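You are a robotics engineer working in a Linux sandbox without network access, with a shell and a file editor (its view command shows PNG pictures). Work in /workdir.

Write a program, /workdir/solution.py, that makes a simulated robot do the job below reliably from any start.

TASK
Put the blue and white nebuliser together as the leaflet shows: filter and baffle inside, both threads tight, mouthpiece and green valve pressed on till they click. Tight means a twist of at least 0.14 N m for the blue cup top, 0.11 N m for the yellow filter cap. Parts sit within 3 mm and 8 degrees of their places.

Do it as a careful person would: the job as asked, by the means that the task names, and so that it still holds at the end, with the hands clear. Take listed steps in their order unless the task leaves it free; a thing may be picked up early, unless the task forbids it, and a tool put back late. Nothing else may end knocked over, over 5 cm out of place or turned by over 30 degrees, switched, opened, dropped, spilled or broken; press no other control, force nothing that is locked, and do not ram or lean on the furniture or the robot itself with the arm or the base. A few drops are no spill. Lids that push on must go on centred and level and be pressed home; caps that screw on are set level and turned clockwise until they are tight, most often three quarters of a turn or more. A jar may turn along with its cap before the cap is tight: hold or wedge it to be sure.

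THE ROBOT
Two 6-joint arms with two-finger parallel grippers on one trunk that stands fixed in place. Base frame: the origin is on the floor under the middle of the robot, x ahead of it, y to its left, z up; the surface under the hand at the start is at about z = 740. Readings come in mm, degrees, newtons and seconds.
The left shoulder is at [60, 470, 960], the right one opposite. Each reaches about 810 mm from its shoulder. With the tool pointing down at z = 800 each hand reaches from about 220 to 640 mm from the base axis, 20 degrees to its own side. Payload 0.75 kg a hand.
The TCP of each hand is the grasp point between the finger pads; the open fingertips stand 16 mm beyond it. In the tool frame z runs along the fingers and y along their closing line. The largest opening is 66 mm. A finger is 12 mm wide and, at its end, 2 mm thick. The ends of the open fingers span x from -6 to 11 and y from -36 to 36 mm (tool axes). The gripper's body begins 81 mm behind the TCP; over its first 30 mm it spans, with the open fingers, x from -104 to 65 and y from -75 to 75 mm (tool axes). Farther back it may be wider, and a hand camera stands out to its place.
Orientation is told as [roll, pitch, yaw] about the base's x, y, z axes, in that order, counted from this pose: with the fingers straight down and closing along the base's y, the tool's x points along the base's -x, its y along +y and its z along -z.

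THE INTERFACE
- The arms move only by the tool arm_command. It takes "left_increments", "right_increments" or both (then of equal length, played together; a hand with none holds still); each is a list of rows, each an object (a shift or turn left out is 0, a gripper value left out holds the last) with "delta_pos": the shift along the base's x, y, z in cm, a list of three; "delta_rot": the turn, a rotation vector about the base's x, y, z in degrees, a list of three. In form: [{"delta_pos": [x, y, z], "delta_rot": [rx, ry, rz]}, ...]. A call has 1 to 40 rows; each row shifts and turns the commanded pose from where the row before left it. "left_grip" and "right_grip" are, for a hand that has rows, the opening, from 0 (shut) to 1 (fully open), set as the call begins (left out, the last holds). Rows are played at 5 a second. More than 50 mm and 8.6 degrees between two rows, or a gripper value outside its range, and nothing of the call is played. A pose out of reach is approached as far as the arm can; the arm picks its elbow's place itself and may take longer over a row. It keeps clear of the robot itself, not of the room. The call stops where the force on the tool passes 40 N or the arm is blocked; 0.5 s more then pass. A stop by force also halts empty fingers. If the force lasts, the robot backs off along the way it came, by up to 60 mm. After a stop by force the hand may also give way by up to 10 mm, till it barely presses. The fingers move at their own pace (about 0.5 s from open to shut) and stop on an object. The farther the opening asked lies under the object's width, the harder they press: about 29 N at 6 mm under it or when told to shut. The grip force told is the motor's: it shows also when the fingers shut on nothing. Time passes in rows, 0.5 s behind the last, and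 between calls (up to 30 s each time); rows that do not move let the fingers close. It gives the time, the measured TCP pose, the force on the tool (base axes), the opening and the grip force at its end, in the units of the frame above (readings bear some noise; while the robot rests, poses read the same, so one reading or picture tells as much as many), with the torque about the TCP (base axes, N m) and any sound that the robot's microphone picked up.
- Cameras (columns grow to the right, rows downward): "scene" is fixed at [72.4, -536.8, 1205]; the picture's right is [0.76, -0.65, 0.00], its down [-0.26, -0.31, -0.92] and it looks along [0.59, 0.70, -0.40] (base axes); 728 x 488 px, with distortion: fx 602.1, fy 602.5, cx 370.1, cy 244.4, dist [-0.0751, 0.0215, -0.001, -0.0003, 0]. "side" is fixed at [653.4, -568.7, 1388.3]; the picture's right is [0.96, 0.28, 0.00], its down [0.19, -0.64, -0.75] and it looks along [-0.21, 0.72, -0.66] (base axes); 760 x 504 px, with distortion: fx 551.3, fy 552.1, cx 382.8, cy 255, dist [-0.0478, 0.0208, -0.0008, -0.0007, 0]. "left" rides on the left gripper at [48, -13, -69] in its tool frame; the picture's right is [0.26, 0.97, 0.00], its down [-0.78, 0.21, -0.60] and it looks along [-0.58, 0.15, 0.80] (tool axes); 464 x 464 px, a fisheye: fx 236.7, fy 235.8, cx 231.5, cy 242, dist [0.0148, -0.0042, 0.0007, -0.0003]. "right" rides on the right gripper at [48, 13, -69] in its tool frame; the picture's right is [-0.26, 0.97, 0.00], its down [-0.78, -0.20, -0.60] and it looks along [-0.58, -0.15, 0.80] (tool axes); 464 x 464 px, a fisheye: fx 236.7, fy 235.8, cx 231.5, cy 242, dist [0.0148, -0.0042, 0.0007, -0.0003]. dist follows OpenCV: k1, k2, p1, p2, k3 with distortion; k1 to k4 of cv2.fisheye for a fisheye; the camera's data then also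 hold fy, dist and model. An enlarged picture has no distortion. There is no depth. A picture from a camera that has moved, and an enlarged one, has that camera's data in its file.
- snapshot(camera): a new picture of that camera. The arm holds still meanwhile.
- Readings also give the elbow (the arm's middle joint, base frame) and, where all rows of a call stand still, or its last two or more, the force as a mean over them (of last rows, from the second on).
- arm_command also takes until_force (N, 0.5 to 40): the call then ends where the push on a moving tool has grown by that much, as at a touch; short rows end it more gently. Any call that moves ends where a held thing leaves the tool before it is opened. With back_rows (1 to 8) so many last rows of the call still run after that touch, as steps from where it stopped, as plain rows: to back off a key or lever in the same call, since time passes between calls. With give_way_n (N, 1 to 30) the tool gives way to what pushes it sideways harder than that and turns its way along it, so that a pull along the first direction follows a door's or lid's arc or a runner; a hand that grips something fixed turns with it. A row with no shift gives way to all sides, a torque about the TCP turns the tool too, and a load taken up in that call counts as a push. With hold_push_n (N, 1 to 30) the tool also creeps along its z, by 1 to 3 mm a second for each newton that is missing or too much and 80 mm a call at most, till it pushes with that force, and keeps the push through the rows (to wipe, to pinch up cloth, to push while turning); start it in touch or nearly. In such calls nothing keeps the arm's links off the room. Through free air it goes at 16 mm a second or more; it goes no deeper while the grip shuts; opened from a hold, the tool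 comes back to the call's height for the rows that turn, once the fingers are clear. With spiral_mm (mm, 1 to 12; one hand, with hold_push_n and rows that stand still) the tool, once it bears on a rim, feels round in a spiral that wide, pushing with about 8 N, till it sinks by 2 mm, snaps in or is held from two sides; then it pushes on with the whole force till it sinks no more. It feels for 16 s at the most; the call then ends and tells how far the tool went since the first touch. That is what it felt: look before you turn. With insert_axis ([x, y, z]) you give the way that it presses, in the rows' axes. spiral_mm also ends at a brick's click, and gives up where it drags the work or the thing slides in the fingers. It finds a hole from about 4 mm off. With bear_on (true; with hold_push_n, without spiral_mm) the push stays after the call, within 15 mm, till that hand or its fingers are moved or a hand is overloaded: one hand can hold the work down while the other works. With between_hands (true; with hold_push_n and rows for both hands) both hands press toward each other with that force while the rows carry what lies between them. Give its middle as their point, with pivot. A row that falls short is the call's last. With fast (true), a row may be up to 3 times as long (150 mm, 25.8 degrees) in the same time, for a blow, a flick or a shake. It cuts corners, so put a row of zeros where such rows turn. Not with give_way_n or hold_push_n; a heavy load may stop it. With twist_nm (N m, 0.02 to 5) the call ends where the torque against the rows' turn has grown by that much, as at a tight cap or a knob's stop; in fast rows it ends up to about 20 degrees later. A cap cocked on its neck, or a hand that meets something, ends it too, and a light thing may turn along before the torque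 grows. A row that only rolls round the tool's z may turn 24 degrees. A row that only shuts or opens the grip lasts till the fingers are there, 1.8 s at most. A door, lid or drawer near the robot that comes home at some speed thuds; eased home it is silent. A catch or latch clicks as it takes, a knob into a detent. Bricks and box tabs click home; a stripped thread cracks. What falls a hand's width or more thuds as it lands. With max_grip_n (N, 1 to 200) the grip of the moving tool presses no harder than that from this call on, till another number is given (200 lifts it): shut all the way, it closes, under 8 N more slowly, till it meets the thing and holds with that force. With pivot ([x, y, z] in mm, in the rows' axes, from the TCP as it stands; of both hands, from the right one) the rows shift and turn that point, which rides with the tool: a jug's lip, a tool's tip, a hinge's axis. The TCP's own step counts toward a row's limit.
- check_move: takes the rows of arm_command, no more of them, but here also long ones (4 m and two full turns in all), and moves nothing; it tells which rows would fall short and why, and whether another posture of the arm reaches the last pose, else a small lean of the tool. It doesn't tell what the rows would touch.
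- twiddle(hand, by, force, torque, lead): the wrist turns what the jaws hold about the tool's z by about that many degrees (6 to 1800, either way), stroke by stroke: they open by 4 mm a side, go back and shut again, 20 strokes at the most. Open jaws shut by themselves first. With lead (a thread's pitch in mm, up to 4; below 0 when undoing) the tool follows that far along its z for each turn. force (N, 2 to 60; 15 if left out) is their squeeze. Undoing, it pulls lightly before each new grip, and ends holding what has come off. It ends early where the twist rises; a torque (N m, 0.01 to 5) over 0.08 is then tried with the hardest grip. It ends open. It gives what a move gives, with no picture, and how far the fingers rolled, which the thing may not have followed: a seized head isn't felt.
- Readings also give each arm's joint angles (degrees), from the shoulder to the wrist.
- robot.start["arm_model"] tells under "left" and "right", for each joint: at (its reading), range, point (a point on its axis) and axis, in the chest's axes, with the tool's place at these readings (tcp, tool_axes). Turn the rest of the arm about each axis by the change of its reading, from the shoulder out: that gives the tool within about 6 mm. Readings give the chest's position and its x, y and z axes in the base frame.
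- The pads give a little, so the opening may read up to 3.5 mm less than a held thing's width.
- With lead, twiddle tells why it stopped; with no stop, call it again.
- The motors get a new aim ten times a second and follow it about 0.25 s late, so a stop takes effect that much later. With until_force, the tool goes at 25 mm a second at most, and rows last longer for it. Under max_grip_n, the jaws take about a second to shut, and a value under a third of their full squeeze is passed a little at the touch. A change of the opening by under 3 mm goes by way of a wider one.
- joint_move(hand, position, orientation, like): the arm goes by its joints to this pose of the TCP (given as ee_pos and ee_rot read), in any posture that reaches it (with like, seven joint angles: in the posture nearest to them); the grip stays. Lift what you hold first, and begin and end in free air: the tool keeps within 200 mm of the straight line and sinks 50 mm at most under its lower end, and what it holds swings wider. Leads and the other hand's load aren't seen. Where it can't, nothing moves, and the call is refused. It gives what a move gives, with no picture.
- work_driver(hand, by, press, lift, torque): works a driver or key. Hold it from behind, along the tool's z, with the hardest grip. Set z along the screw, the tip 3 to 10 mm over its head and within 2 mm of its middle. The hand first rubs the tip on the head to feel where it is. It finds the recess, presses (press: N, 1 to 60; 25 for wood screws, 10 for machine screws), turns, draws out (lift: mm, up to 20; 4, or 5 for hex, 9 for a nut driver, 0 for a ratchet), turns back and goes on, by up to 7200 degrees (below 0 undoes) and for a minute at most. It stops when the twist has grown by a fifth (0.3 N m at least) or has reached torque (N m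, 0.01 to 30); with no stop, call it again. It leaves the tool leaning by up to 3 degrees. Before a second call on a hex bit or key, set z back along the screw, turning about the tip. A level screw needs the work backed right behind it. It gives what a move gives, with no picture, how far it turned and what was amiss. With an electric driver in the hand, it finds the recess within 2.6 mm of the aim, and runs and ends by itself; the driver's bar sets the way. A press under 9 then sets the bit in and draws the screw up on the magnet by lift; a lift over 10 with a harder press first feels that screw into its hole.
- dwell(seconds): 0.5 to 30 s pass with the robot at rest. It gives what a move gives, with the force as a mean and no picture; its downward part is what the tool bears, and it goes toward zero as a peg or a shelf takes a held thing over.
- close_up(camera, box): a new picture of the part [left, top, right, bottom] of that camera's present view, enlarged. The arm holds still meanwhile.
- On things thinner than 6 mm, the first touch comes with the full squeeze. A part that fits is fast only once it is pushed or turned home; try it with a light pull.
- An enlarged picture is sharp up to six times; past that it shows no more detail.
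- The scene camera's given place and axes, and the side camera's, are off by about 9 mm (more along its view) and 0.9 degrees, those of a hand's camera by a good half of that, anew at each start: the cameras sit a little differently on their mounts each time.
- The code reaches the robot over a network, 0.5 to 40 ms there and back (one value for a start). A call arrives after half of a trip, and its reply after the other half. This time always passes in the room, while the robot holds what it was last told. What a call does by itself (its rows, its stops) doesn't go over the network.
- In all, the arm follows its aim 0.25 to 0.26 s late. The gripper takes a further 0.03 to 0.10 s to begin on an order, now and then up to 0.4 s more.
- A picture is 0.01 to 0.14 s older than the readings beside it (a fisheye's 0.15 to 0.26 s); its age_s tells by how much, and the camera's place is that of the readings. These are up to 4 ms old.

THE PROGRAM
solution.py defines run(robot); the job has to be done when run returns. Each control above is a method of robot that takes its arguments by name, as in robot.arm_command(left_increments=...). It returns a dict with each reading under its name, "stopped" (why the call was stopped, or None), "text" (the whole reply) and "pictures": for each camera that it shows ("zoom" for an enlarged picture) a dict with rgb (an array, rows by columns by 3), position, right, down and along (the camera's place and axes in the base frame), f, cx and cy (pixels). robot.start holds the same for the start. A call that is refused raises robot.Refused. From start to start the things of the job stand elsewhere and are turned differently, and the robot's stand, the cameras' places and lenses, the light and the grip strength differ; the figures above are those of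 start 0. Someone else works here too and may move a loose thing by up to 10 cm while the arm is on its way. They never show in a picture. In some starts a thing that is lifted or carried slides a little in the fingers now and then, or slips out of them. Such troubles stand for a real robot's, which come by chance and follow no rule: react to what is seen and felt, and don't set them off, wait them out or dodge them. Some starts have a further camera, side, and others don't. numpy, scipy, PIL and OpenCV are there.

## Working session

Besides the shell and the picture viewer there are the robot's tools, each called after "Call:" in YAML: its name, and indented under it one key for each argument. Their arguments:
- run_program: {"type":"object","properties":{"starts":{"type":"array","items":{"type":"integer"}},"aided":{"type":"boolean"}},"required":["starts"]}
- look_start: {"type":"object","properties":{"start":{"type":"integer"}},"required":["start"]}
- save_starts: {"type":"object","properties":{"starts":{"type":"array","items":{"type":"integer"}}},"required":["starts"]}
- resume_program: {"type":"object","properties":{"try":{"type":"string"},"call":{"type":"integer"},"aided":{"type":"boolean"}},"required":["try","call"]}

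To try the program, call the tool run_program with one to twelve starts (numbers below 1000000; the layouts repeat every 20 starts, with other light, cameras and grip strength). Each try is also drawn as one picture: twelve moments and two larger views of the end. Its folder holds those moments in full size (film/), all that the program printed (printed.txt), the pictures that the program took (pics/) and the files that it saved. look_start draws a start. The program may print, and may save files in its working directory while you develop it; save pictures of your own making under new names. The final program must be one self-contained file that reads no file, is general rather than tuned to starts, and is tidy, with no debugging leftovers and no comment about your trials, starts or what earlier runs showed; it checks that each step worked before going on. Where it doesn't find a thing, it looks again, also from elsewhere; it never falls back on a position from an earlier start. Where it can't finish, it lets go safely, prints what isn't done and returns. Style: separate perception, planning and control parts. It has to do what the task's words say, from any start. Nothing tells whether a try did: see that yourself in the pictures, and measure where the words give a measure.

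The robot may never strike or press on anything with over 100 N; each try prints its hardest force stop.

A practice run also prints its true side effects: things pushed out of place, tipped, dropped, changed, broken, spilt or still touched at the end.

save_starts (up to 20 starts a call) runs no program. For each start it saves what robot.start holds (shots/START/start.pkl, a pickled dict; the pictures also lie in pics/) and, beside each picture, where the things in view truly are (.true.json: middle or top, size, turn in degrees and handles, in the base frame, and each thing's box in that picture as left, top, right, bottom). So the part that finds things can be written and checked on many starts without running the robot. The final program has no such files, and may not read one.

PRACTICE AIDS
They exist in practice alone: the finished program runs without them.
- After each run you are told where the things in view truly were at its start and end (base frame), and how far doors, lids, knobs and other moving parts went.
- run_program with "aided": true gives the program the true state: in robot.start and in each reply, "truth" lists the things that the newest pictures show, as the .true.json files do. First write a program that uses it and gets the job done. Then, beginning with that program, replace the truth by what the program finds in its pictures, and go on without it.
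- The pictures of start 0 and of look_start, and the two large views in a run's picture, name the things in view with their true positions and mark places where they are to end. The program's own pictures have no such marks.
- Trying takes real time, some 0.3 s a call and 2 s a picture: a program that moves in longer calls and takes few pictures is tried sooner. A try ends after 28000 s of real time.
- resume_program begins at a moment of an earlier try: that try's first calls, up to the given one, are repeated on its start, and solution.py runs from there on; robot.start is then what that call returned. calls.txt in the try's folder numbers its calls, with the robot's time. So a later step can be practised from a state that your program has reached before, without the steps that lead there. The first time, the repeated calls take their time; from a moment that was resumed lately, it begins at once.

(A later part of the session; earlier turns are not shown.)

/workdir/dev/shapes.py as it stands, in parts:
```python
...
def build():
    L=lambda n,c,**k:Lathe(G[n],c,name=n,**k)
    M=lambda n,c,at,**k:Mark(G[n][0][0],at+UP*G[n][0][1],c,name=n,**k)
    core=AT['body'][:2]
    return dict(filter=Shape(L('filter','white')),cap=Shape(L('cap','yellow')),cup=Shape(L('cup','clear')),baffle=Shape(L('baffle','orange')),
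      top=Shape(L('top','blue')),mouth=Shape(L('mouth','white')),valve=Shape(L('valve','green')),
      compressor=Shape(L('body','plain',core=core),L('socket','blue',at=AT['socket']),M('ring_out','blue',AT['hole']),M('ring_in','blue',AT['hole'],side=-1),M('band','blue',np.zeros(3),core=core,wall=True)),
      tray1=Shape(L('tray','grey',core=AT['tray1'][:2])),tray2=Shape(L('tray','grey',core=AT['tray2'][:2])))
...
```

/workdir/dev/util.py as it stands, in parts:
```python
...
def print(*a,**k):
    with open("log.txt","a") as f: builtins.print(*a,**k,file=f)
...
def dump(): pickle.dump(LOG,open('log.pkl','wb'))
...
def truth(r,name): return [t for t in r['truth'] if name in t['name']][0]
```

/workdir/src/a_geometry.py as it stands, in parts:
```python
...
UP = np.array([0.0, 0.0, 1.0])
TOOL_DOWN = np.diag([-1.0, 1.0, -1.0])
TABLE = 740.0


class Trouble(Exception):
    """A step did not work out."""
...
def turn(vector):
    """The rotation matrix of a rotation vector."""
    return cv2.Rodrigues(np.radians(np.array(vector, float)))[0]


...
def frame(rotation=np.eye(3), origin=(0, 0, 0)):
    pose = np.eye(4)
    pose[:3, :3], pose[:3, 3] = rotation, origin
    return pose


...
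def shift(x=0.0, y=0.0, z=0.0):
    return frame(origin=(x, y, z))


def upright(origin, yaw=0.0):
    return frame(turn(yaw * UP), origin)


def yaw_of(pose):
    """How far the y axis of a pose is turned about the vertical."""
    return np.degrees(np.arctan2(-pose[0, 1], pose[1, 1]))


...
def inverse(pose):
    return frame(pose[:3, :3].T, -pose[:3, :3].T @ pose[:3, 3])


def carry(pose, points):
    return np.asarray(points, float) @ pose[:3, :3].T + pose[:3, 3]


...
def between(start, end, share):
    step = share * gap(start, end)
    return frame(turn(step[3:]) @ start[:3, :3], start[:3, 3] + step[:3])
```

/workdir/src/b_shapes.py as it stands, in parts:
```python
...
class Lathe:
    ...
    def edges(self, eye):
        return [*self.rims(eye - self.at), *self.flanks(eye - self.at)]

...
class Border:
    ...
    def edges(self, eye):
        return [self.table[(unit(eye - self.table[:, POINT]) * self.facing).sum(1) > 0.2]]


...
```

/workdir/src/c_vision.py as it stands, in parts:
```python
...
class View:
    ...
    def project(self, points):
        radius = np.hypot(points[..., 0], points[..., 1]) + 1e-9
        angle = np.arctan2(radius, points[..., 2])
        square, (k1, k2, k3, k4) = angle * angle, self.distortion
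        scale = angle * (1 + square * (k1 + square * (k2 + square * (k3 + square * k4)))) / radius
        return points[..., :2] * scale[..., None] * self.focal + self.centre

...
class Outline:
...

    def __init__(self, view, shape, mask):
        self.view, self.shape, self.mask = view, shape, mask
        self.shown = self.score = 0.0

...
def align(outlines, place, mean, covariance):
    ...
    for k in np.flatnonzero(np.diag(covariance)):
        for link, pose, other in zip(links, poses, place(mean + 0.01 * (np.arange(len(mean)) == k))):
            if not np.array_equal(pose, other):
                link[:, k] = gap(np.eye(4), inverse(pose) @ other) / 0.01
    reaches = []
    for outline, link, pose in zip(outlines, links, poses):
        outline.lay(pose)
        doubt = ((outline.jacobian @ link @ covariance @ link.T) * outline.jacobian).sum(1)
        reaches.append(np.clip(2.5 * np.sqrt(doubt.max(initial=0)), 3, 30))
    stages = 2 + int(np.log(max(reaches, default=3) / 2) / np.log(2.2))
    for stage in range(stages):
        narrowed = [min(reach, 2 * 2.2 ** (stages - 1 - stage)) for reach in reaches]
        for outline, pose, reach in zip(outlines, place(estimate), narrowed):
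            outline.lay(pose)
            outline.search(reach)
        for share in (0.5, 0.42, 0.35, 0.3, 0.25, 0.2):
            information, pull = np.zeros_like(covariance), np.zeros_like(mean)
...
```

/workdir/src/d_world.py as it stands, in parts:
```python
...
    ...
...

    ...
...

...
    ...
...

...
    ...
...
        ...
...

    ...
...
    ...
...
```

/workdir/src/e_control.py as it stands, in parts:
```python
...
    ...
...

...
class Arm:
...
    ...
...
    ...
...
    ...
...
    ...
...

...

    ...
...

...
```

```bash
    weight = (view.within(inner, mask) & view.within(outer, mask)) * edges[:, LENGTH]
    return (weight * change / (abs(change) + 0.15)).sum(1) / (weight.sum(1) + 0.3 * edges[:, LENGTH].sum())


def scan(view, mask, camera, shape, centre, radius, count=3):
    """The likeliest places of a round, upright shape, level with centre and within radius of it."""
    cell, grid = 48.0, np.arange(-22.5, 24, 3)
    offsets = np.array([(x, y, 0) for x in grid for y in grid])
    spread = cell * np.arange(-np.round(radius / cell), np.round(radius / cell) + 1)
    places, scores = [np.zeros((0, 3))], [np.zeros(0)]
    for middle in (centre + (x, y, 0) for x in spread for y in spread if np.hypot(x, y) < radius + cell / 2):
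        seen_at = carry(inverse(camera), middle)
        if seen_at[2] > 0.4 * np.linalg.norm(seen_at):
            places.append(middle + offsets)
            scores.append(edge_contrast(view, mask, shape.edges(camera[:3, 3] - middle), inverse(camera), places[-1]))
    places, scores, best = np.concatenate(places), np.concatenate(scores), []
    while len(best) < count and scores.max(initial=0) > max(0.08, 0.5 * best[0][0] if best else 0):
        best.append((scores.max(), places[scores.argmax()]))
        scores = scores * (np.linalg.norm(places - best[-1][1], axis=1) > 15)
    return [place for _, place in best]


def sweep(view, mask, camera, shape, pivot, anchor):
    """The likeliest upright pose of a shape whose point anchor lies at pivot."""
    def merit(pose):
        outline = Outline(view, shape, mask)
        outline.lay(inverse(camera) @ pose)
        outline.search(5)
        outline.match(inverse(camera) @ pose, 3)
        return outline.score * np.sqrt(outline.shown)

    return max((upright(pivot, yaw) @ frame(origin=-anchor) for yaw in range(0, 360, 8)), key=merit)


def finger_poses(opening):
    return [(FINGERS[side], shift(y=side * opening / 2)) for side in (1, -1)]


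def fit_mount(views, told):
    """Where a camera really sits on its hand, from (view, opening) pairs that show the fingers."""
    fingers = [(view, *finger) for view, opening in views for finger in finger_poses(opening)]
    outlines = [Outline(view, shape, view.free) for view, shape, _ in fingers]
    change, _ = align(outlines, lambda x: [inverse(told @ nudge(x)) @ pose for *_, pose in fingers],
                      np.zeros(6), np.diag(np.square([4, 4, 6, 0.4, 0.4, 0.4])))
    return told @ nudge(change), min(outline.score for outline in outlines)


E
cat > d_world.py <<'E'
# ======================================================================================================
# Perception: where the hands and the things are
# ======================================================================================================

# Standard deviations. An arm: six joint offsets, a shift of its base, and what is left at one posture.
ARM_DOUBT = (1.0, 0.7, 0.7, 2.5, 2.5, 2.5, 3, 3, 3, 0, 0, 0, 0, 0, 0)
ARM_DRIFT = (0.02, 0.02, 0.02, 0.05, 0.05, 0.05, 0.15, 0.15, 0.15, 0.5, 0.5, 0.5, 0.15, 0.15, 0.15)
JUST_FOUND = (12, 12, 2.5, 0, 0, 6)
THING_DRIFT = (0.3, 0.3, 0, 0, 0, 0.15)
GOOD_SCORE = {'compressor': 0.6, 'cup': 0.3, 'mouthpiece': 0.4, 'filter': 0.45}


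class World:
    """One Gaussian estimate of the errors of both arms and the poses of all things.

    A thing stands on its own (parent None), is mounted on another thing, or is held by an arm.
    """

    def __init__(self, sides):
        self.slots, size = {}, 0
        for name in (*sides, *SHAPES):
            self.slots[name] = slice(size, size + (len(ARM_DOUBT) if name in sides else 6))
            size = self.slots[name].stop
        self.mean, self.covariance = np.zeros(size), np.zeros((size, size))
        self.parent, self.base = {}, {}
        for side in sides:
            self.loosen(side, ARM_DOUBT)

    def loosen(self, name, doubt):
        self.covariance[self.slots[name], self.slots[name]] += np.diag(np.square(doubt))

    def clear(self, slots):
        self.mean[slots] = self.covariance[slots] = self.covariance[:, slots] = 0

    def put(self, name, pose, doubt, parent=None):
        self.parent[name] = parent
        self.base[name] = inverse(self.pose(parent)) @ pose
        self.clear(self.slots[name])
        self.loosen(name, doubt)

    def forget(self, name):
        self.parent.pop(name, None)
        self.clear(self.slots[name])

    def hand(self, arm, joints, estimate=None):
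        """The true pose of the tool at these joint readings."""
        error = (self.mean if estimate is None else estimate)[self.slots[arm.side]]
        return shift(*error[6:9]) @ arm.chain.pose(joints + error[:6]) @ nudge(error[9:])

    def joints(self, arm, pose, near):
        """The joint readings at which the tool truly has this pose."""
        error = self.mean[self.slots[arm.side]]
        return arm.chain.solve(shift(*-error[6:9]) @ pose @ inverse(nudge(error[9:])), near + error[:6]) - error[:6]

    def pose(self, thing, estimate=None):
        if thing is None:
            return np.eye(4)
        if isinstance(thing, Arm):
            return self.hand(thing, thing.joints, estimate)
        change = (self.mean if estimate is None else estimate)[self.slots[thing]]
        return self.pose(self.parent[thing], estimate) @ self.base[thing] @ nudge(change)

    def root(self, name):
        while isinstance(self.parent[name], str):
            name = self.parent[name]
        return name

    def family(self, name):
        return [other for other in self.parent if self.root(other) == name]


class Sight:
    """What one picture from a hand camera tells about the world."""

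    def __init__(self, world, arm, view):
        self.world, self.arm, self.view = world, arm, view
        self.free = view.free.copy()
        for shape, pose in finger_poses(arm.opening):
            self.free &= ~view.cover(shape, inverse(arm.mount) @ pose, 3)
        self.outlines = {}
        slots = world.slots[arm.side]
        world.clear(slice(slots.stop - 6, slots.stop))
        world.loosen(arm.side, ARM_DRIFT)
        for name, parent in world.parent.items():
            if parent is None:
                world.loosen(name, THING_DRIFT)

    def camera(self, estimate=None):
        return self.world.pose(self.arm, estimate) @ self.arm.mount

    def unhidden(self, name):
        """The pixels in which a thing can show: those that no finger and no thing in front of it covers."""
        world, mask, camera = self.world, self.free.copy(), self.camera()

        def rank(thing):
            root = world.root(thing)
            level = world.pose(thing)[2, 3] if root != thing else 0
            return world.parent[root] is self.arm, -np.linalg.norm(gap(camera, world.pose(root))[:2]), level

        for other in world.parent:
            if other != name and rank(other) > rank(name) and other not in HIDDEN_BY.get(name, ()):
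                mask &= ~self.view.cover(SHAPES[other], inverse(camera) @ world.pose(other))
        return mask

    def trial(self, names):
        """Fits these things without taking the result over."""
        world = self.world
        outlines = {name: Outline(self.view, SHAPES[name], self.unhidden(name)) for name in names}

        def place(estimate):
            to_camera = inverse(self.camera(estimate))
            return [to_camera @ world.pose(name, estimate) for name in names]

        return outlines, *align(list(outlines.values()), place, world.mean, world.covariance)

    @staticmethod
    def good(name, outline):
        return outline.shown > 0.15 and outline.score > GOOD_SCORE.get(name, 0.55)

    def fit(self, names):
        """Takes over the fit of those things that show where they are expected; returns their names."""
        names = [name for name in names if name in self.world.parent]
        while names:
            outlines, mean, covariance = self.trial(names)
            self.outlines.update(outlines)
            kept = [name for name in names if self.good(name, outlines[name])]
            if kept == names:
                self.world.mean, self.world.covariance = mean, covariance
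                break
            names = kept
        return names

    def seek(self, name, centre, radius):
        """Looks for a loose thing anywhere within radius of centre; tells whether it is there."""
        world, camera = self.world, self.camera()
        before = world.mean.copy(), world.covariance.copy(), dict(world.parent), dict(world.base)
        anchor = SOCKET_AT if name == 'compressor' else np.zeros(3)
        shape, floor = ROUND[name], TABLE if name == 'compressor' else TABLE + 3
        if name == 'compressor' and world.parent.get('cap') == name:
            shape, anchor = ROUND['cap'], (inverse(world.pose(name)) @ world.pose('cap'))[:3, 3]
        best, best_merit = None, 0
        for place in scan(self.view, self.free, camera, shape, np.r_[centre[:2], floor + anchor[2]], radius):
            pose = upright(place)
            if SHAPES[name] is not ROUND[name]:
                pose = sweep(self.view, self.free, camera, SHAPES[name], place, anchor)
            world.put(name, pose, JUST_FOUND)
            outline = self.trial([name])[0][name]
            merit = outline.score * np.sqrt(outline.shown)
            if self.good(name, outline) and outline.shown > 0.4 and merit > best_merit:
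                best, best_merit = pose, merit
        world.mean, world.covariance, world.parent, world.base = before
        if best is not None:
            world.put(name, best, JUST_FOUND)
        return best is not None


HIDDEN_BY = {}


E
cat > e_control.py <<'E'
# ======================================================================================================
# Control
# ======================================================================================================

MOVING_JOINTS = [0, 1, 3, 4, 5, 6]
PLAY = np.array([0.18, 0.9, 0.7, 0.27, 0.35, 0.27])     # how far each joint trails its aim through friction
STIFFNESS = np.array([4.0, 4.7, 4.0, 1.7, 1.7, 1.7])    # N m a degree
FULL_OPENING = 66.0


class Chain:
    """The kinematics of one arm."""

    def __init__(self, model, chest):
        self.zero = np.array(model['at'])[MOVING_JOINTS]
        self.limits = np.array(model['range'])[MOVING_JOINTS]
        self.points = carry(chest, model['point'])[MOVING_JOINTS]
        self.axes = unit(np.array(model['axis'])[MOVING_JOINTS] @ chest[:3, :3].T)
        self.tool = chest @ frame_of_axes(model['tool_axes'], model['tcp'])

    def links(self, joints):
        links = [np.eye(4)]
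        for point, axis, angle in zip(self.points, self.axes, joints - self.zero):
            rotation = turn(axis * angle)
            links.append(links[-1] @ frame(rotation, point - rotation @ point))
        return links

    def pose(self, joints):
        return self.links(joints)[-1] @ self.tool

    def jacobian(self, joints, point):
        """How a point that rides with the tool shifts and turns for a degree of each joint."""
        links = self.links(joints)
        axes = np.array([link[:3, :3] @ axis for link, axis in zip(links, self.axes)])
        points = np.array([carry(link, on_axis) for link, on_axis in zip(links, self.points)])
        return np.vstack([np.radians(np.cross(axes, point - points).T), axes.T])

    def solve(self, goal, near):
        joints = np.array(near, float)
        for _ in range(40):
            pose = self.pose(joints)
            jacobian = self.jacobian(joints, pose[:3, 3])
            step = np.linalg.solve(jacobian.T @ jacobian + 1e-4 * np.eye(6), jacobian.T @ gap(pose, goal))
            joints += step * min(1, 12 / (abs(step).max() + 1e-9))
            if abs(step).max() < 1e-3:
                break
        inside = (joints > self.limits[:, 0] + 1) & (joints < self.limits[:, 1] - 1)
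        if abs(gap(self.pose(joints), goal)).max() > 0.2 or not inside.all():
            raise Trouble('a pose is out of reach')
        return joints


class Arm:
    """Moves one hand to true poses, making up for the friction of its joints."""

    def __init__(self, robot, side, world):
        self.robot, self.side, self.world = robot, side, world
        self.sign = 1 if side == 'left' else -1
        start = robot.start
        self.chain = Chain(start['arm_model'][side], frame_of_axes(start['chest axes'], start['chest position']))
        self.note(start)
        self.aim = self.joints.copy()
        picture = start['pictures'][side]
        camera = frame_of_axes([picture[axis] for axis in ('right', 'down', 'along')], picture['position'])
        self.mount = inverse(self.chain.pose(self.joints)) @ camera

    def note(self, reply):
        side = self.side
        rotation = Rotation.from_euler('xyz', reply[side + '_ee_rot'], degrees=True).as_matrix() @ TOOL_DOWN
        self.joints = self.chain.solve(frame(rotation, reply[side + '_ee_pos']),
                                       np.array(reply[side + '_joint angles'])[MOVING_JOINTS])
        self.opening = reply[side + '_gripper_width']
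        self.force = np.array(reply[side + '_wrist_force'])
        self.torque = np.array(reply[side + '_torque'])
        self.reply = reply

    @property
    def pose(self):
        return self.world.pose(self)

    def send(self, aims, rests=0, **options):
        """Plays rows that lead the motors through these joint aims."""
        rows, pose = [], self.chain.pose(self.aim)
        for aim in aims:
            step = gap(pose, self.chain.pose(aim))
            count = int(max(np.linalg.norm(step[:3]) / 48, np.linalg.norm(step[3:]) / 8.4)) + 1
            rows += count * [{'delta_pos': (step[:3] / 10 / count).tolist(), 'delta_rot': (step[3:] / count).tolist()}]
            pose, self.aim = self.chain.pose(aim), aim
        rows += rests * [{}]
        for first in range(0, len(rows), 40):
            self.note(self.robot.arm_command(**{self.side + '_increments': rows[first:first + 40]}, **options))
            if self.reply['stopped']:
                self.aim = self.joints.copy()
                raise Trouble(f'the {self.side} hand was stopped: {self.reply["stopped"]}')

    def follow(self, path, push=None, rests=0, **options):
        """Goes through these joint readings. With push, the hand is in touch and presses down that hard."""
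        start = previous = self.joints
        lead = np.clip(self.aim - start, -PLAY, PLAY)
        aims = []
        for joints in path:
            lead = np.where(abs(joints - previous) > 0.015, np.sign(joints - previous) * PLAY, lead)
            if not aims and push is None:
                aims.append(start + lead)
            aims.append(joints + lead + self.strain(joints, push))
            previous = joints
        self.send(aims, rests, **options)
        if push is None:
            slid = (self.joints - start) * np.sign(lead) > 0.3
            self.aim = self.joints + np.where(slid, lead, np.clip(self.aim - self.joints, -PLAY, PLAY))

    def strain(self, joints, push):
        """How far the joints' aims have to lie ahead for the tool to push straight down."""
        if not push:
            return np.zeros(6)
        sinking = -self.chain.jacobian(joints, self.chain.pose(joints)[:3, 3])[2]
        return np.degrees(sinking) / 1000 * push / STIFFNESS

    def line(self, goal, pace):
        """Joint readings along a straight way to goal, slowing toward the end."""
        start = self.pose
        step = gap(start, goal)
        length = max(np.linalg.norm(step[:3]), np.linalg.norm(step[3:]) * pace / 6.5)
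        strides = [min(2.0, pace)]
        while sum(strides) < length:
            strides.append(min(2.2 * strides[-1], pace))
        path = [self.joints]
        for share in np.cumsum(strides[::-1]) / sum(strides):
            path.append(self.world.joints(self, between(start, goal, share), path[-1]))
        return path[1:]

    def move(self, goal, pace=30.0, opening=None, **options):
        if opening is not None:
            options[self.side + '_grip'] = min(opening / FULL_OPENING, 1.0)
        self.follow(self.line(goal, pace), **options)

    def rise(self, height, pace=12.0, **options):
        self.move(shift(z=height) @ self.pose, pace, **options)

    def trim(self, point, place, tolerance=0.25):
        """Brings a point of the tool's frame over place by the wrist alone, which has the least friction."""
        for _ in range(4):
            here = carry(self.pose, point)
            miss = (place - here)[:2]
            if np.linalg.norm(miss) < tolerance:
                break
            change = np.zeros(6)
            change[3:5] = np.linalg.solve(self.chain.jacobian(self.joints, here)[:2, 3:5], miss)
            self.follow([self.joints + change * (abs(change) > 0.04)])

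    def grip(self, opening, **options):
        self.send([], 1, **{self.side + '_grip': min(opening / FULL_OPENING, 1.0)}, **options)

    def view(self):
        self.send([], 1)
        return View(self.robot.snapshot(camera=self.side)['pictures'][self.side])


E
```

```text
(no output)
```

```bash
cd /workdir/src; python - <<'E'
s=open('c_vision.py').read()
s=s.replace("""    def __init__(self, view, shape, mask):
        self.view, self.shape, self.mask = view, shape, mask
""","""    def __init__(self, view, shape, mask, farthest=30):
        self.view, self.shape, self.mask, self.farthest = view, shape, mask, farthest
""").replace("initial=0)), 3, 30))","initial=0)), 3, outline.farthest))")
open('c_vision.py','w').write(s)
s=open('d_world.py').read()
s=s.replace("def trial(self, names):","def trial(self, names, farthest=30):").replace("self.unhidden(name)) for","self.unhidden(name), farthest) for")
s=s.replace("def fit(self, names):","def fit(self, names, farthest=30):").replace("self.trial(names)","self.trial(names, farthest)").replace("self.trial([name])","self.trial([name], 8)")
s=s.replace("""        if best is not None:
            world.put(name, best, JUST_FOUND)
        return best is not None
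""","""        if best is None:
            return False
        world.put(name, best, JUST_FOUND)
        return bool(self.fit([name], 8))
""")
open('d_world.py','w').write(s)
E
cat > f_plan.py <<'E'
# ======================================================================================================
# Planning
# ======================================================================================================

TIP = 15.5            # how far the fingertips stand beyond the TCP
PAD_MIDDLE = 2.0      # where along the tool's x a round part lies best between the pads
HAND_LENGTH = 200.0   # from the wrist to the TCP
EASY_REACH = 555.0    # from the shoulder to the wrist
STATION = upright((350, 0, TABLE), -90)   # where both hands reach the compressor with their fingers straight down


def tool_at(place, yaw=0.0, lean=0.0, point=(0, 0, 0)):
    """The tool with its point at place: fingers down, turned by yaw, and leaning away along its heading."""
    return frame(turn(yaw * UP) @ turn((0, -lean, 0)) @ TOOL_DOWN, place) @ frame(origin=-np.array(point, float))


def heading(arm, place):
    way = place - arm.chain.points[1]
    return np.degrees(np.arctan2(way[1], way[0]))


def reaching(arm, place, point, yaw=None, spare=0.0):
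    """The most upright pose in which the arm easily brings a point of its tool to place."""
    for lean in range(0, 70, 2):
        pose = tool_at(place, heading(arm, place) if yaw is None else yaw, lean, point)
        if np.linalg.norm(carry(pose, (0, 0, -HAND_LENGTH)) + spare * UP - arm.chain.points[1]) < EASY_REACH:
            return pose
    raise Trouble(f'the {arm.side} hand cannot reach {np.round(place)}')


def parked(arm):
    return tool_at((270, 290 * arm.sign, 960))


E
cat > g_job.py <<'E'
# ======================================================================================================
# The job
# ======================================================================================================

class Job:
    def __init__(self, robot):
        self.world = World(('left', 'right'))
        self.left, self.right = (Arm(robot, side, self.world) for side in ('left', 'right'))

    def look(self, arm, *wanted, radius=120):
        """Takes a picture and updates the world; seeks the wanted things if they are not where they were."""
        world = self.world
        sight = Sight(world, arm, arm.view())
        seen = sight.fit(list(world.parent))
        for name in wanted:
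            if name not in seen:
                known = name in world.parent
                centre = world.pose(name)[:3, 3] if known else carry(sight.camera(), (0, 0, 270))
                if sight.seek(name, centre, radius if known else 260):
                    seen.append(name)
        return seen

    def calibrate(self, arm):
        arm.move(parked(arm), opening=30)
        views = [(arm.view(), arm.opening)]
        arm.grip(FULL_OPENING)
        views.append((arm.view(), arm.opening))
        arm.mount, score = fit_mount(views, arm.mount)

    def fetch_compressor(self):
        arm, world = self.right, self.world
        arm.move(tool_at((390, -70, 920)))
        self.look(arm, 'compressor')
        point = (PAD_MIDDLE + 1, 0, TIP)
        for height in (70, 30):
            socket = carry(world.pose('compressor'), SOCKET_AT + (DECK + 4.5) * UP)
            grasp = reaching(arm, socket, point)
            arm.move(shift(z=height) @ grasp, opening=50)
            self.look(arm, 'compressor')
        socket = carry(world.pose('compressor'), SOCKET_AT + (DECK + 4.5) * UP)
        arm.move(reaching(arm, socket, point), 8)
        arm.grip(0)
        start, hold = world.pose('compressor'), inverse(world.pose('compressor')) @ arm.pose
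        world.put('compressor', start, (2, 2, 2, 2, 2, 2), arm)
        for share in (0.33, 0.66, 1):
            arm.move(between(start, STATION, share) @ hold, 10)
            world.loosen('compressor', (2, 2, 2, 2, 2, 4))
            self.look(arm)
        arm.grip(45)
        pose = world.pose('compressor')
        world.put('compressor', upright((*pose[:2, 3], TABLE), yaw_of(pose)), (4, 4, 0, 0, 0, 3))
        arm.rise(40)
        arm.move(tool_at((320, -60, 890)), opening=66)
        self.look(arm, 'compressor')

    def run(self):
        for arm in (self.left, self.right):
            self.calibrate(arm)
        self.fetch_compressor()
        self.right.move(tool_at((470, -190, 890)))
        self.look(self.right, 'filter', 'cap')


def run(robot):
    Job(robot).run()
E
cat > /workdir/dev/build.sh <<'E'
#!/bin/bash
cat /workdir/src/[a-g]_*.py > /workdir/dev/neb.py
E
chmod +x /workdir/dev/build.sh
cat > /workdir/dev/harness.py <<'E'
"""dev wrapper: logs calls, saves overlays, checkpoints"""
import sys,os,pickle,time,builtins,traceback,json
import numpy as np, cv2
import neb
from neb import *
np.set_printoptions(suppress=True,precision=1,linewidth=220)
NAMES={'nebuliser compressor':'compressor','white air filter':'filter','medicine cup':'cup','orange baffle':'baffle','yellow filter cap':'cap','blue cup top':'top','white mouthpiece':'mouthpiece','green valve cap':'valve'}
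def log(*a):
    with open('log.txt','a') as f: builtins.print(*a,file=f)
neb.log=log
class Rob:
    def __init__(s,r): s.r=r; s.start=r.start; s.Refused=r.Refused; s.n=0; s.L=[('start',{},r.start)]; s.truth={}; s.t=0
    def __getattr__(s,n):
        def f(**k):
            r=getattr(s.r,n)(**k); s.n+=1; s.L.append((n,k,r))
            for t in r.get('truth') or []:
                if t['name'] in NAMES: s.truth[NAMES[t['name']]]=t
            if 'left_ee_pos' in r:
                s.t=r['t']; h=k.get('hand') or ('left' if 'left_increments' in k else 'right')
                extra=[l[:200] for l in r['text'].split('\n') if l and not any(l.startswith(p) for p in ('t:','left_','right_','chest','left joints','right joints','truth'))]
                opts={a:(round(b,2) if isinstance(b,float) else b) for a,b in k.items() if 'increments' not in a}
                log('  #%d %.1f %s %s'%(s.n,r['t'],h[0],n if n!='arm_command' else len(k[h+'_increments'])),r[h+'_ee_pos'],r[h+'_ee_rot'],'F',r[h+'_wrist_force'],'T',r[h+'_torque'],'w',r[h+'_gripper_width'],r[h+'_grip_force'],opts or '',extra or '')
            return r
        return f
def tpose(n,t):
    p=upright((*t['centre'][:2],t['foot_top_z'][0]),t['yaw'])
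    return p@shift(y=17) if n=='mouthpiece' else p
def overlay(sight,up=2):
    v=sight.view; im=cv2.resize(v.rgb,None,fx=up,fy=up,interpolation=cv2.INTER_CUBIC); cam=inverse(sight.camera())
    for n,o in sight.outlines.items():
        if n not in sight.world.parent or not len(o.edges): continue
        uv=(v.project(carry(cam@sight.world.pose(n),o.edges[:,POINT]))+.5)*up-.5
        for p,c,k in zip(uv,o.trust,o.edges[:,KEY]):
            cv2.circle(im,(int(p[0]*8),int(p[1]*8)),7,((0,255,0) if k.any() else (0,255,255)) if c>.4 else (255,0,0),-1,cv2.LINE_AA,3)
    return im
LAST=[None]
_init=Sight.__init__
def init(s,*a,**k): _init(s,*a,**k); LAST[0]=s
Sight.__init__=init
_look=Job.look
def look(s,arm,*w,**k):
    t0=time.process_time(); seen=_look(s,arm,*w,**k); S=LAST[0]; R=arm.robot; W=s.world
    os.makedirs('ov',exist_ok=True); cv2.imwrite('ov/%03d.jpg'%R.n,overlay(S)[...,::-1],[cv2.IMWRITE_JPEG_QUALITY,92])
    log('LOOK #%d %s %s %.1fs'%(R.n,arm.side,w,time.process_time()-t0),'err',W.mean[W.slots[arm.side]])
    for n,o in S.outlines.items():
        if o.shown<.1 or n not in W.parent: continue
        p=W.pose(n); t=R.truth.get(n); par=W.parent[n]
        rel=inverse(W.pose(par))@p
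        log('     %s%-10s sh %.2f sc %.2f'%('+' if n in seen else '-',n,o.shown,o.score),p[:3,3],'yaw %.1f'%yaw_of(p),
            ('in %s %s tilt %s'%(getattr(par,'side',par),rel[:3,3],np.degrees(rel[:2,2])) if par is not None else ''),
            ('TRUE %s yaw %s tilt %s'%(tpose(n,t)[:3,3],t['yaw'],t.get('tilt')) if t else ''))
    return seen
Job.look=look
def save(job,tag):
    R=job.left.robot; job.left.robot=job.right.robot=None
    pickle.dump((R.n,job),open('ck_%s.pkl'%tag,'wb')); job.left.robot=job.right.robot=R; log('CHECKPOINT',tag,R.n)
neb.save=save
def launch(robot,body=None,ck=None):
    R=Rob(robot)
    try:
        if ck:
            R.n,job=pickle.load(open(ck,'rb')); job.left.robot=job.right.robot=R
        else: job=Job(R)
        body(job) if body else job.run()
    except Exception: log(traceback.format_exc()); print(traceback.format_exc()[-600:])
    finally: pickle.dump(R.L,open('log.pkl','wb'))
E
/workdir/dev/build.sh
cat > /workdir/solution.py <<'E'
import sys; sys.path.insert(0,'/workdir/dev')
from harness import *
def run(robot): launch(robot)
E
```

```text
(no output)
```

Call:
run_program:
  starts: [3]
  aided: true

```text
start 3: the program ran to its end; ended at 45 s after 40 calls; force stops 0; side effects: none; picture: runs/010_start3/film.png
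truly, at the start (base frame, mm): nebuliser compressor middle [525.0, -7.0, 776.0], turned -87.0 degrees; white air filter middle [505.0, -205.0, 756.0], turned -90.0 degrees; medicine cup middle [591.0, 153.0, 775.0], turned -91.0 degrees; orange baffle middle [509.0, 155.0, 769.0], turned -91.0 degrees; yellow filter cap middle [585.0, -205.0, 757.0], turned -90.0 degrees; blue cup top middle [511.0, 248.0, 764.0], turned -91.0 degrees; white mouthpiece middle [588.0, 246.0, 765.0], turned -91.0 degrees; green valve cap middle [552.0, 202.0, 752.0], turned -91.0 degrees; air filter tray middle [545.0, -205.0, 746.0], turned -90.0 degrees; nebuliser parts tray middle [552.0, 202.0, 748.0], turned -91.0 degrees
truly, at the end (base frame, mm): nebuliser compressor middle [367.0, 11.0, 776.0], turned -105.0 degrees; white air filter middle [505.0, -205.0, 756.0], turned -90.0 degrees; medicine cup middle [591.0, 153.0, 775.0], turned -91.0 degrees; orange baffle middle [509.0, 155.0, 769.0], turned -91.0 degrees; yellow filter cap middle [585.0, -205.0, 757.0], turned -90.0 degrees; blue cup top middle [511.0, 248.0, 764.0], turned -91.0 degrees; white mouthpiece middle [588.0, 246.0, 765.0], turned -91.0 degrees; green valve cap middle [552.0, 202.0, 752.0], turned -91.0 degrees; air filter tray middle [545.0, -205.0, 746.0], turned -90.0 degrees; nebuliser parts tray middle [552.0, 202.0, 748.0], turned -91.0 degrees; nebuliser leaflet middle [822.0, -32.0, 873.0], turned -84.0 degrees
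```

```bash
cd /workdir; cat runs/010*/log.txt | cut -c1-300
```

```text
  #1 2.2 l 8 [268.1, 290.0, 961.3] [-0.3, -0.3, -0.1] F [1.4, -2.1, 0.0] T [0.09, 0.08, 0.04] w 30.0 0.1 {'left_grip': 0.45} 
  #2 2.9 l 1 [268.0, 290.1, 961.2] [-0.3, -0.3, -0.1] F [2.3, -1.8, 0.9] T [0.08, 0.1, 0.01] w 30.0 0.1  
  #4 3.9 l 1 [267.8, 290.0, 961.2] [-0.3, -0.3, -0.2] F [1.7, -1.9, -0.2] T [0.0, 0.0, 0.0] w 65.9 0.1 {'left_grip': 1.0} 
  #5 4.7 l 1 [267.8, 290.0, 961.2] [-0.3, -0.3, -0.2] F [1.5, -2.1, -0.5] T [0.02, 0.03, -0.03] w 65.9 0.1  
  #7 7.4 r 10 [269.3, -292.3, 963.9] [0.2, -0.2, 0.3] F [1.8, 1.7, 0.4] T [-0.09, 0.04, 0.01] w 30.0 0.0 {'right_grip': 0.45} 
  #8 8.1 r 1 [269.2, -292.3, 963.8] [0.2, -0.2, 0.3] F [1.9, 1.4, 0.8] T [-0.06, 0.06, -0.01] w 30.0 0.0  
  #10 9.1 r 1 [269.3, -292.6, 963.6] [0.4, -0.4, 0.4] F [2.0, 2.0, 0.2] T [-0.1, 0.07, 0.01] w 65.9 0.0 {'right_grip': 1.0} 
  #11 9.9 r 1 [269.3, -292.6, 963.6] [0.4, -0.4, 0.4] F [2.5, 1.1, 0.5] T [-0.07, 0.03, 0.04] w 65.9 0.1  
  #13 13.2 r 13 [390.5, -68.8, 912.2] [-0.6, 0.0, -0.3] F [-2.6, -4.2, -1.1] T [0.1, -0.06, 0.01] w 65.9 0.1  
  #14 14.0 r 1 [390.5, -68.7, 912.2] [-0.6, 0.0, -0.3] F [-1.9, -3.1, -0.2] T [0.08, -0.07, -0.02] w 65.9 0.1  
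LOOK #15 right ('compressor',) 1.6s err [ 0.4  0.1  0.  -1.7  1.  -0.6 -0.1  0.3  0.1  0.   0.  -0.   0.  -0.  -0. ]
     +compressor sh 0.50 sc 0.92 [523.1 -11.2 739.9] yaw -88.1  TRUE [525.  -7. 740.] yaw -87.0 tilt 0
  #16 18.3 r 11 [532.9, -59.5, 891.2] [3.3, -22.3, 38.8] F [-4.2, -4.0, 0.3] T [-0.05, 0.01, -0.01] w 50.0 0.0 {'right_grip': 0.76} 
  #17 19.1 r 1 [533.0, -59.4, 891.3] [3.3, -22.3, 38.8] F [-4.0, -4.0, -0.5] T [-0.05, 0.04, 0.0] w 50.0 0.1  
LOOK #18 right ('compressor',) 0.1s err [ 0.3  0.   0.1 -2.   1.4 -1.8  0.   0.3  0.  -0.2 -0.1  0.1  0.   0.  -0. ]
     +compressor sh 0.87 sc 0.93 [521.  -11.6 740. ] yaw -86.8  TRUE [525.  -7. 740.] yaw -87.0 tilt 0
  #19 20.8 r 5 [528.0, -61.8, 850.3] [2.5, -22.8, 37.4] F [0.9, 0.9, 0.4] T [-0.02, 0.07, 0.02] w 50.0 0.1 {'right_grip': 0.76} 
  #20 21.5 r 1 [527.8, -61.7, 850.0] [2.5, -22.7, 37.4] F [0.5, 0.0, 2.1] T [0.0, 0.1, 0.0] w 50.0 0.0  
LOOK #21 right ('compressor',) 0.1s err [ 0.3  0.   0.1 -2.   1.5 -1.8  0.   0.3  0.2 -0.  -0.  -0.2 -0.   0.   0. ]
     +compressor sh 0.71 sc 0.91 [520.6 -11.8 739.9] yaw -86.7  TRUE [525.  -7. 740.] yaw -87.0 tilt 0
  #22 23.4 r 6 [532.9, -60.2, 824.8] [3.1, -23.6, 36.7] F [1.1, 1.4, 0.7] T [-0.09, 0.04, 0.01] w 50.0 0.1  
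  #23 24.3 r 1 [531.8, -59.9, 823.4] [3.3, -23.5, 36.7] F [-2.4, -2.1, 2.3] T [0.09, -0.19, 0.03] w 23.5 32.9 {'right_grip': 0.0} 
  #24 26.7 r 9 [492.3, -72.4, 823.6] [3.2, -23.3, 32.7] F [10.2, 4.0, -3.6] T [-0.09, -0.01, -0.25] w 23.2 32.7  
  #25 27.4 r 1 [492.1, -72.4, 823.6] [3.2, -23.3, 32.6] F [10.6, 4.3, -4.5] T [-0.11, -0.07, -0.29] w 23.0 32.6  
LOOK #26 right () 0.1s err [ 0.3  0.   0.1 -2.   1.5 -1.8  0.   0.3  0.2 -0.  -0.   0.  -0.  -0.  -0. ]
     +compressor sh 0.56 sc 0.64 [492.2 -23.  741.4] yaw -98.7 in right [-1.7 40.7 87.2] tilt [-21.2  -1.7] TRUE [498. -18. 740.] yaw -99.0 tilt 0
  #27 30.3 r 11 [417.6, -52.4, 823.0] [3.4, -23.4, 33.5] F [8.7, 2.6, -4.0] T [-0.17, 0.04, -0.35] w 23.2 32.8  
  #28 31.1 r 1 [417.4, -52.4, 823.0] [3.4, -23.4, 33.5] F [7.2, 0.8, -7.3] T [-0.14, -0.02, -0.36] w 23.2 32.8  
LOOK #29 right () 0.1s err [ 0.3  0.   0.1 -2.   1.5 -1.8  0.   0.3  0.2  0.   0.   0.   0.   0.   0. ]
     -compressor sh 0.55 sc 0.53 [417.6  -2.8 741.4] yaw -97.7 in right [-1.7 40.7 87.2] tilt [-21.2  -1.7] TRUE [426.   2. 740.] yaw -101.0 tilt 0
  #30 33.6 r 9 [355.7, -44.4, 822.9] [3.5, -22.2, 33.5] F [7.2, 2.4, -6.7] T [-0.01, -0.09, -0.28] w 23.2 33.2  
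  #31 34.4 r 1 [355.3, -44.4, 822.9] [3.5, -22.2, 33.5] F [7.0, 0.5, -8.1] T [0.0, -0.12, -0.31] w 23.2 33.4  
LOOK #32 right () 0.2s err [ 0.3  0.   0.1 -2.   1.5 -1.8  0.   0.3  0.2  0.   0.   0.   0.   0.   0. ]
     -compressor sh 0.55 sc 0.47 [355.3   4.2 741.2] yaw -97.7 in right [-1.7 40.7 87.2] tilt [-21.2  -1.7] TRUE [368.  10. 740.] yaw -104.0 tilt 0
  #33 35.5 r 1 [344.6, -36.6, 826.8] [3.1, -22.7, 36.0] F [4.2, 1.9, -1.6] T [-0.08, 0.06, -0.05] w 45.6 1.1 {'right_grip': 0.68} 
  #34 37.3 r 6 [328.6, -20.1, 874.4] [3.3, -23.7, 39.1] F [-0.2, 1.3, -1.6] T [0.02, -0.03, 0.01] w 45.4 0.1  
  #35 40.2 r 12 [318.7, -53.3, 889.7] [1.5, 0.6, -2.6] F [-2.1, -2.6, 0.1] T [0.08, -0.1, 0.02] w 65.9 0.1 {'right_grip': 1.0} 
  #36 41.0 r 1 [318.9, -53.4, 889.7] [1.5, 0.6, -2.8] F [-2.3, -2.9, 0.0] T [0.03, -0.05, 0.02] w 65.9 0.0  
LOOK #37 right ('compressor',) 0.1s err [ 1.9 -0.1  0.3 -2.1  1.4 -1.9 -1.7 -0.9 -0.1  0.1 -0.   0.   0.  -0.1 -0. ]
     +compressor sh 0.71 sc 0.88 [348.  13. 740.] yaw -103.5  TRUE [367.  11. 740.] yaw -105.0 tilt 0
  #38 43.9 r 11 [482.3, -193.2, 890.2] [2.8, 0.5, -4.5] F [-3.2, -2.2, 0.3] T [0.03, -0.13, -0.03] w 65.9 0.1  
  #39 44.6 r 1 [482.4, -193.1, 890.3] [2.8, 0.5, -4.5] F [-3.5, -2.1, -0.6] T [0.05, -0.09, 0.01] w 65.9 0.1  
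LOOK #40 right ('filter', 'cap') 0.9s err [ 1.9 -0.1  0.3 -2.1  1.4 -1.9 -1.7 -1.  -0.1  0.  -0.  -0.  -0.  -0.   0. ]
     +filter     sh 1.00 sc 0.74 [ 490.6 -199.8  743. ] yaw -0.0  TRUE [ 505. -205.  744.] yaw -90.0 tilt 0
     +cap        sh 1.00 sc 0.88 [ 571.7 -198.2  742.4] yaw -0.0  TRUE [ 585. -205.  744.] yaw -90.0 tilt 0
```

```bash
cd /workdir
cd src; python - <<'E'
s=open('d_world.py').read()
s=s.replace("JUST_FOUND = (12, 12, 2.5, 0, 0, 6)","JUST_FOUND = (40, 40, 2.5, 0, 0, 15)")
s=s.replace("""        world.put(name, best, JUST_FOUND)
        return bool""","""        world.stand(name, best)
        return bool""").replace("world.put(name, pose, JUST_FOUND)","world.stand(name, pose)")
s=s.replace("""    def forget(self""","""    def stand(self, name, pose):
        \"\"\"Notes that a thing stands upright somewhere about pose, on the table or in a tray.\"\"\"
        floor, doubt = (TABLE, 0) if name == 'compressor' else (TABLE + TRAY_FLOOR, 1.5)
        self.put(name, upright((*pose[:2, 3], floor), yaw_of(pose)), (40, 40, doubt, 0, 0, 15))

    def forget(self""").replace("JUST_FOUND = (40, 40, 2.5, 0, 0, 15)\n","").replace("TABLE + 3","TABLE + TRAY_FLOOR")
open('d_world.py','w').write(s)
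s=open('a_geometry.py').read()
s=s.replace("TABLE = 740.0\n","TABLE = 740.0\nTRAY_FLOOR = 4.0\n")
open('a_geometry.py','w').write(s)
s=open('e_control.py').read()
a=s.index("    def trim(self"); b=s.index("    def grip(self")
s=s[:a]+'''    def wrist_change(self, point, place):
        """The turn of the wrist, which has the least friction, that brings a point of the tool over place."""
        here, change = carry(self.pose, point), np.zeros(6)
        change[3:5] = np.linalg.solve(self.chain.jacobian(self.joints, here)[:2, 3:5], (place - here)[:2])
        return change * (abs(change) > 0.05)

    def trim(self, point, place, tolerance=0.3):
        for _ in range(4):
            if np.linalg.norm((place - carry(self.pose, point))[:2]) < tolerance:
                break
            self.follow([self.joints + self.wrist_change(point, place)])

    def sink(self, depth, over=None, push=None, **options):
        """Goes straight down, keeping a point over a place if over names them; tells how far it got."""
        height = self.pose[2, 3]
        change = self.wrist_change(*over) if over else 0
        self.follow([joints + change for joints in self.line(shift(z=-depth) @ self.pose, 4.0)], push, **options)
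        return height - self.pose[2, 3]

    def relax(self):
        """Takes all push off whatever the hand touches."""
        self.send([self.joints])

'''+s[b:]
open('e_control.py','w').write(s)
E
cat > g_job.py <<'E'
# ======================================================================================================
# The job
# ======================================================================================================

GRIPS = {'filter': (13, 16), 'cap': (7, 32), 'cup': (35, 41), 'baffle': (38, 10), 'top': (4, 45),
         'mouthpiece': (14, 26), 'valve': (3.5, 22)}
HELD = (1.2, 0.4, 0.8, 0.6, 1.2, 1.0)


class Job:
    def __init__(self, robot):
        self.world = World(('left', 'right'))
        self.left, self.right = (Arm(robot, side, self.world) for side in ('left', 'right'))

    def look(self, arm, *wanted, radius=120):
        """Takes a picture and updates the world; seeks the wanted things if they are not where they were."""
        world = self.world
        sight = Sight(world, arm, arm.view())
        seen = sight.fit(list(world.parent))
        for name in wanted:
            if name not in seen:
                known = name in world.parent
                centre = world.pose(name)[:3, 3] if known else carry(sight.camera(), (0, 0, 270))
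                if sight.seek(name, centre, radius if known else 260):
                    seen.append(name)
        return seen

    def calibrate(self, arm):
        arm.move(parked(arm), opening=30)
        views = [(arm.view(), arm.opening)]
        arm.grip(FULL_OPENING)
        views.append((arm.view(), arm.opening))
        arm.mount, score = fit_mount(views, arm.mount)

    def fetch_compressor(self):
        arm, world = self.right, self.world
        arm.move(tool_at((390, -70, 920)))
        self.look(arm, 'compressor')
        point = (PAD_MIDDLE + 2, 0, TIP)
        for height in (70, 30):
            socket = carry(world.pose('compressor'), SOCKET_AT + (DECK + 4.5) * UP)
            grasp = reaching(arm, socket, point)
            arm.move(shift(z=height) @ grasp, opening=50)
            self.look(arm, 'compressor')
        socket = carry(world.pose('compressor'), SOCKET_AT + (DECK + 4.5) * UP)
        arm.move(reaching(arm, socket, point), 8)
        arm.grip(0)
        hold, start = inverse(arm.pose) @ world.pose('compressor'), arm.pose
        for place in ((400, socket[1]), (335, -35)):
            arm.move(shift(*(place - socket[:2])) @ start, 12, push=0)
        arm.relax()
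        arm.grip(45)
        world.stand('compressor', arm.pose @ hold)
        arm.rise(40)
        arm.move(tool_at((320, -50, 890)), opening=66)
        self.look(arm, 'compressor')

    def pick(self, arm, name, yaw=0.0):
        world = self.world
        level, width = GRIPS[name]
        point = (PAD_MIDDLE, 0, TIP)
        tall = max(z for _, z, _ in PROFILES[name][1])
        for clearance in (50, 10):
            arm.move(tool_at(carry(world.pose(name), (tall + clearance) * UP), yaw, 0, point), opening=min(width + 24, 66))
            self.look(arm, name)
        place = carry(world.pose(name), level * UP)
        arm.move(tool_at(place + 8 * UP, yaw, 0, point), 6)
        arm.sink(carry(arm.pose, point)[2] - place[2] - 3, (point, place))
        arm.sink(carry(arm.pose, point)[2] - place[2], (point, place))
        arm.trim(point, place)
        log('before grip', carry(inverse(world.pose(name)), carry(arm.pose, point)))
        hold = inverse(arm.pose) @ world.pose(name)
        arm.grip(0)
        hold[1, 3] = 0
        world.put(name, arm.pose @ hold, HELD, arm)
        arm.rise(20, 5)
        self.look(arm)

    def hover(self, arm, name, seat, clear):
        world = self.world
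        yaw = yaw_of(arm.pose)
        arm.move(shift(z=TABLE + clear + 25 - world.pose(name)[2, 3]) @ arm.pose)
        for gap_ in (25, 14, 5):
            foot = (inverse(arm.pose) @ world.pose(name))[:3, 3]
            place = carry(world.pose('compressor'), seat + (clear + gap_) * UP)
            arm.move(tool_at(place, yaw, 0, foot), 30 if gap_ == 25 else 5)
            self.look(arm, 'compressor')
        foot = (inverse(arm.pose) @ world.pose(name))[:3, 3]
        place = carry(world.pose('compressor'), seat + clear * UP)
        arm.trim(foot, place)
        return foot, place

    def where(self, arm, name, tag=''):
        rel = inverse(self.world.pose('compressor')) @ self.world.pose(name)
        t = arm.robot.truth.get(name)
        log('      ', tag, name, rel[:3, 3], 'tilt', np.degrees(rel[:2, 2]), t and (t['centre'], t['foot_top_z'], t['yaw'], t.get('tilt')))


def run(robot):
    Job(robot).run()
E
../dev/build.sh
cat > /workdir/solution.py <<'E'
import sys; sys.path.insert(0,'/workdir/dev')
from harness import *
def body(j):
    for arm in (j.left,j.right): j.calibrate(arm)
    j.fetch_compressor(); arm=j.right; W=j.world
    arm.move(tool_at((470,-190,890))); j.look(arm,'filter','cap'); save(j,'dragged')
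    j.pick(arm,'filter')
    foot,place=j.hover(arm,'filter',SOCKET_AT,73); j.where(arm,'filter'); save(j,'filter_hover')
    arm.sink(3,(foot,place)); j.where(arm,'filter')
    for i in range(12):
        d=arm.sink(2,push=0); j.where(arm,'filter','%.1f'%d)
        if d<.5: break
    for f in (3,6):
        d=arm.sink(1,push=f); j.where(arm,'filter','%.1f'%d)
    j.look(arm); arm.relax(); arm.grip(30); W.put('filter',W.pose('compressor')@shift(50,8,62),(.5,.5,3,1,1,0),'compressor'); arm.rise(30); j.look(arm); save(j,'filter')
    arm.move(tool_at((470,-190,880))); j.pick(arm,'cap')
    foot,place=j.hover(arm,'cap',SOCKET_AT,86); j.where(arm,'cap')
    arm.sink(7,(foot,place)); j.where(arm,'cap'); arm.sink(7,(foot,place)); j.where(arm,'cap'); save(j,'cap_hover')
    for i in range(12):
        d=arm.sink(2,push=0); j.where(arm,'cap','%.1f'%d)
        if d<.5: break
    for f in (3,6):
        d=arm.sink(1,push=f); j.where(arm,'cap','%.1f'%d)
    j.look(arm); save(j,'cap_on')
def run(robot): launch(robot,body)
E
```

```text
(no output)
```

Call:
run_program:
  starts: [3]
  aided: true

```text
start 3: the program ran to its end; ended at 130 s after 124 calls; force stops 0; side effects: neb filter cap is still touched; picture: runs/011_start3/film.png
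truly, at the start (base frame, mm): nebuliser compressor middle [525.0, -7.0, 776.0], turned -87.0 degrees; white air filter middle [505.0, -205.0, 756.0], turned -90.0 degrees; medicine cup middle [591.0, 153.0, 775.0], turned -91.0 degrees; orange baffle middle [509.0, 155.0, 769.0], turned -91.0 degrees; yellow filter cap middle [585.0, -205.0, 757.0], turned -90.0 degrees; blue cup top middle [511.0, 248.0, 764.0], turned -91.0 degrees; white mouthpiece middle [588.0, 246.0, 765.0], turned -91.0 degrees; green valve cap middle [552.0, 202.0, 752.0], turned -91.0 degrees; air filter tray middle [545.0, -205.0, 746.0], turned -90.0 degrees; nebuliser parts tray middle [552.0, 202.0, 748.0], turned -91.0 degrees
truly, at the end (base frame, mm): nebuliser compressor middle [364.0, -2.0, 776.0], turned -102.0 degrees; white air filter middle [362.0, -53.0, 814.0], turned -90.0 degrees; medicine cup middle [591.0, 153.0, 775.0], turned -91.0 degrees; orange baffle middle [509.0, 155.0, 769.0], turned -91.0 degrees; yellow filter cap middle [361.0, -53.0, 821.0], turned -89.0 degrees; blue cup top middle [511.0, 248.0, 764.0], turned -91.0 degrees; white mouthpiece middle [588.0, 246.0, 765.0], turned -91.0 degrees; green valve cap middle [552.0, 202.0, 752.0], turned -91.0 degrees; air filter tray middle [546.0, -206.0, 746.0], turned -90.0 degrees; nebuliser parts tray middle [552.0, 202.0, 748.0], turned -91.0 degrees
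```

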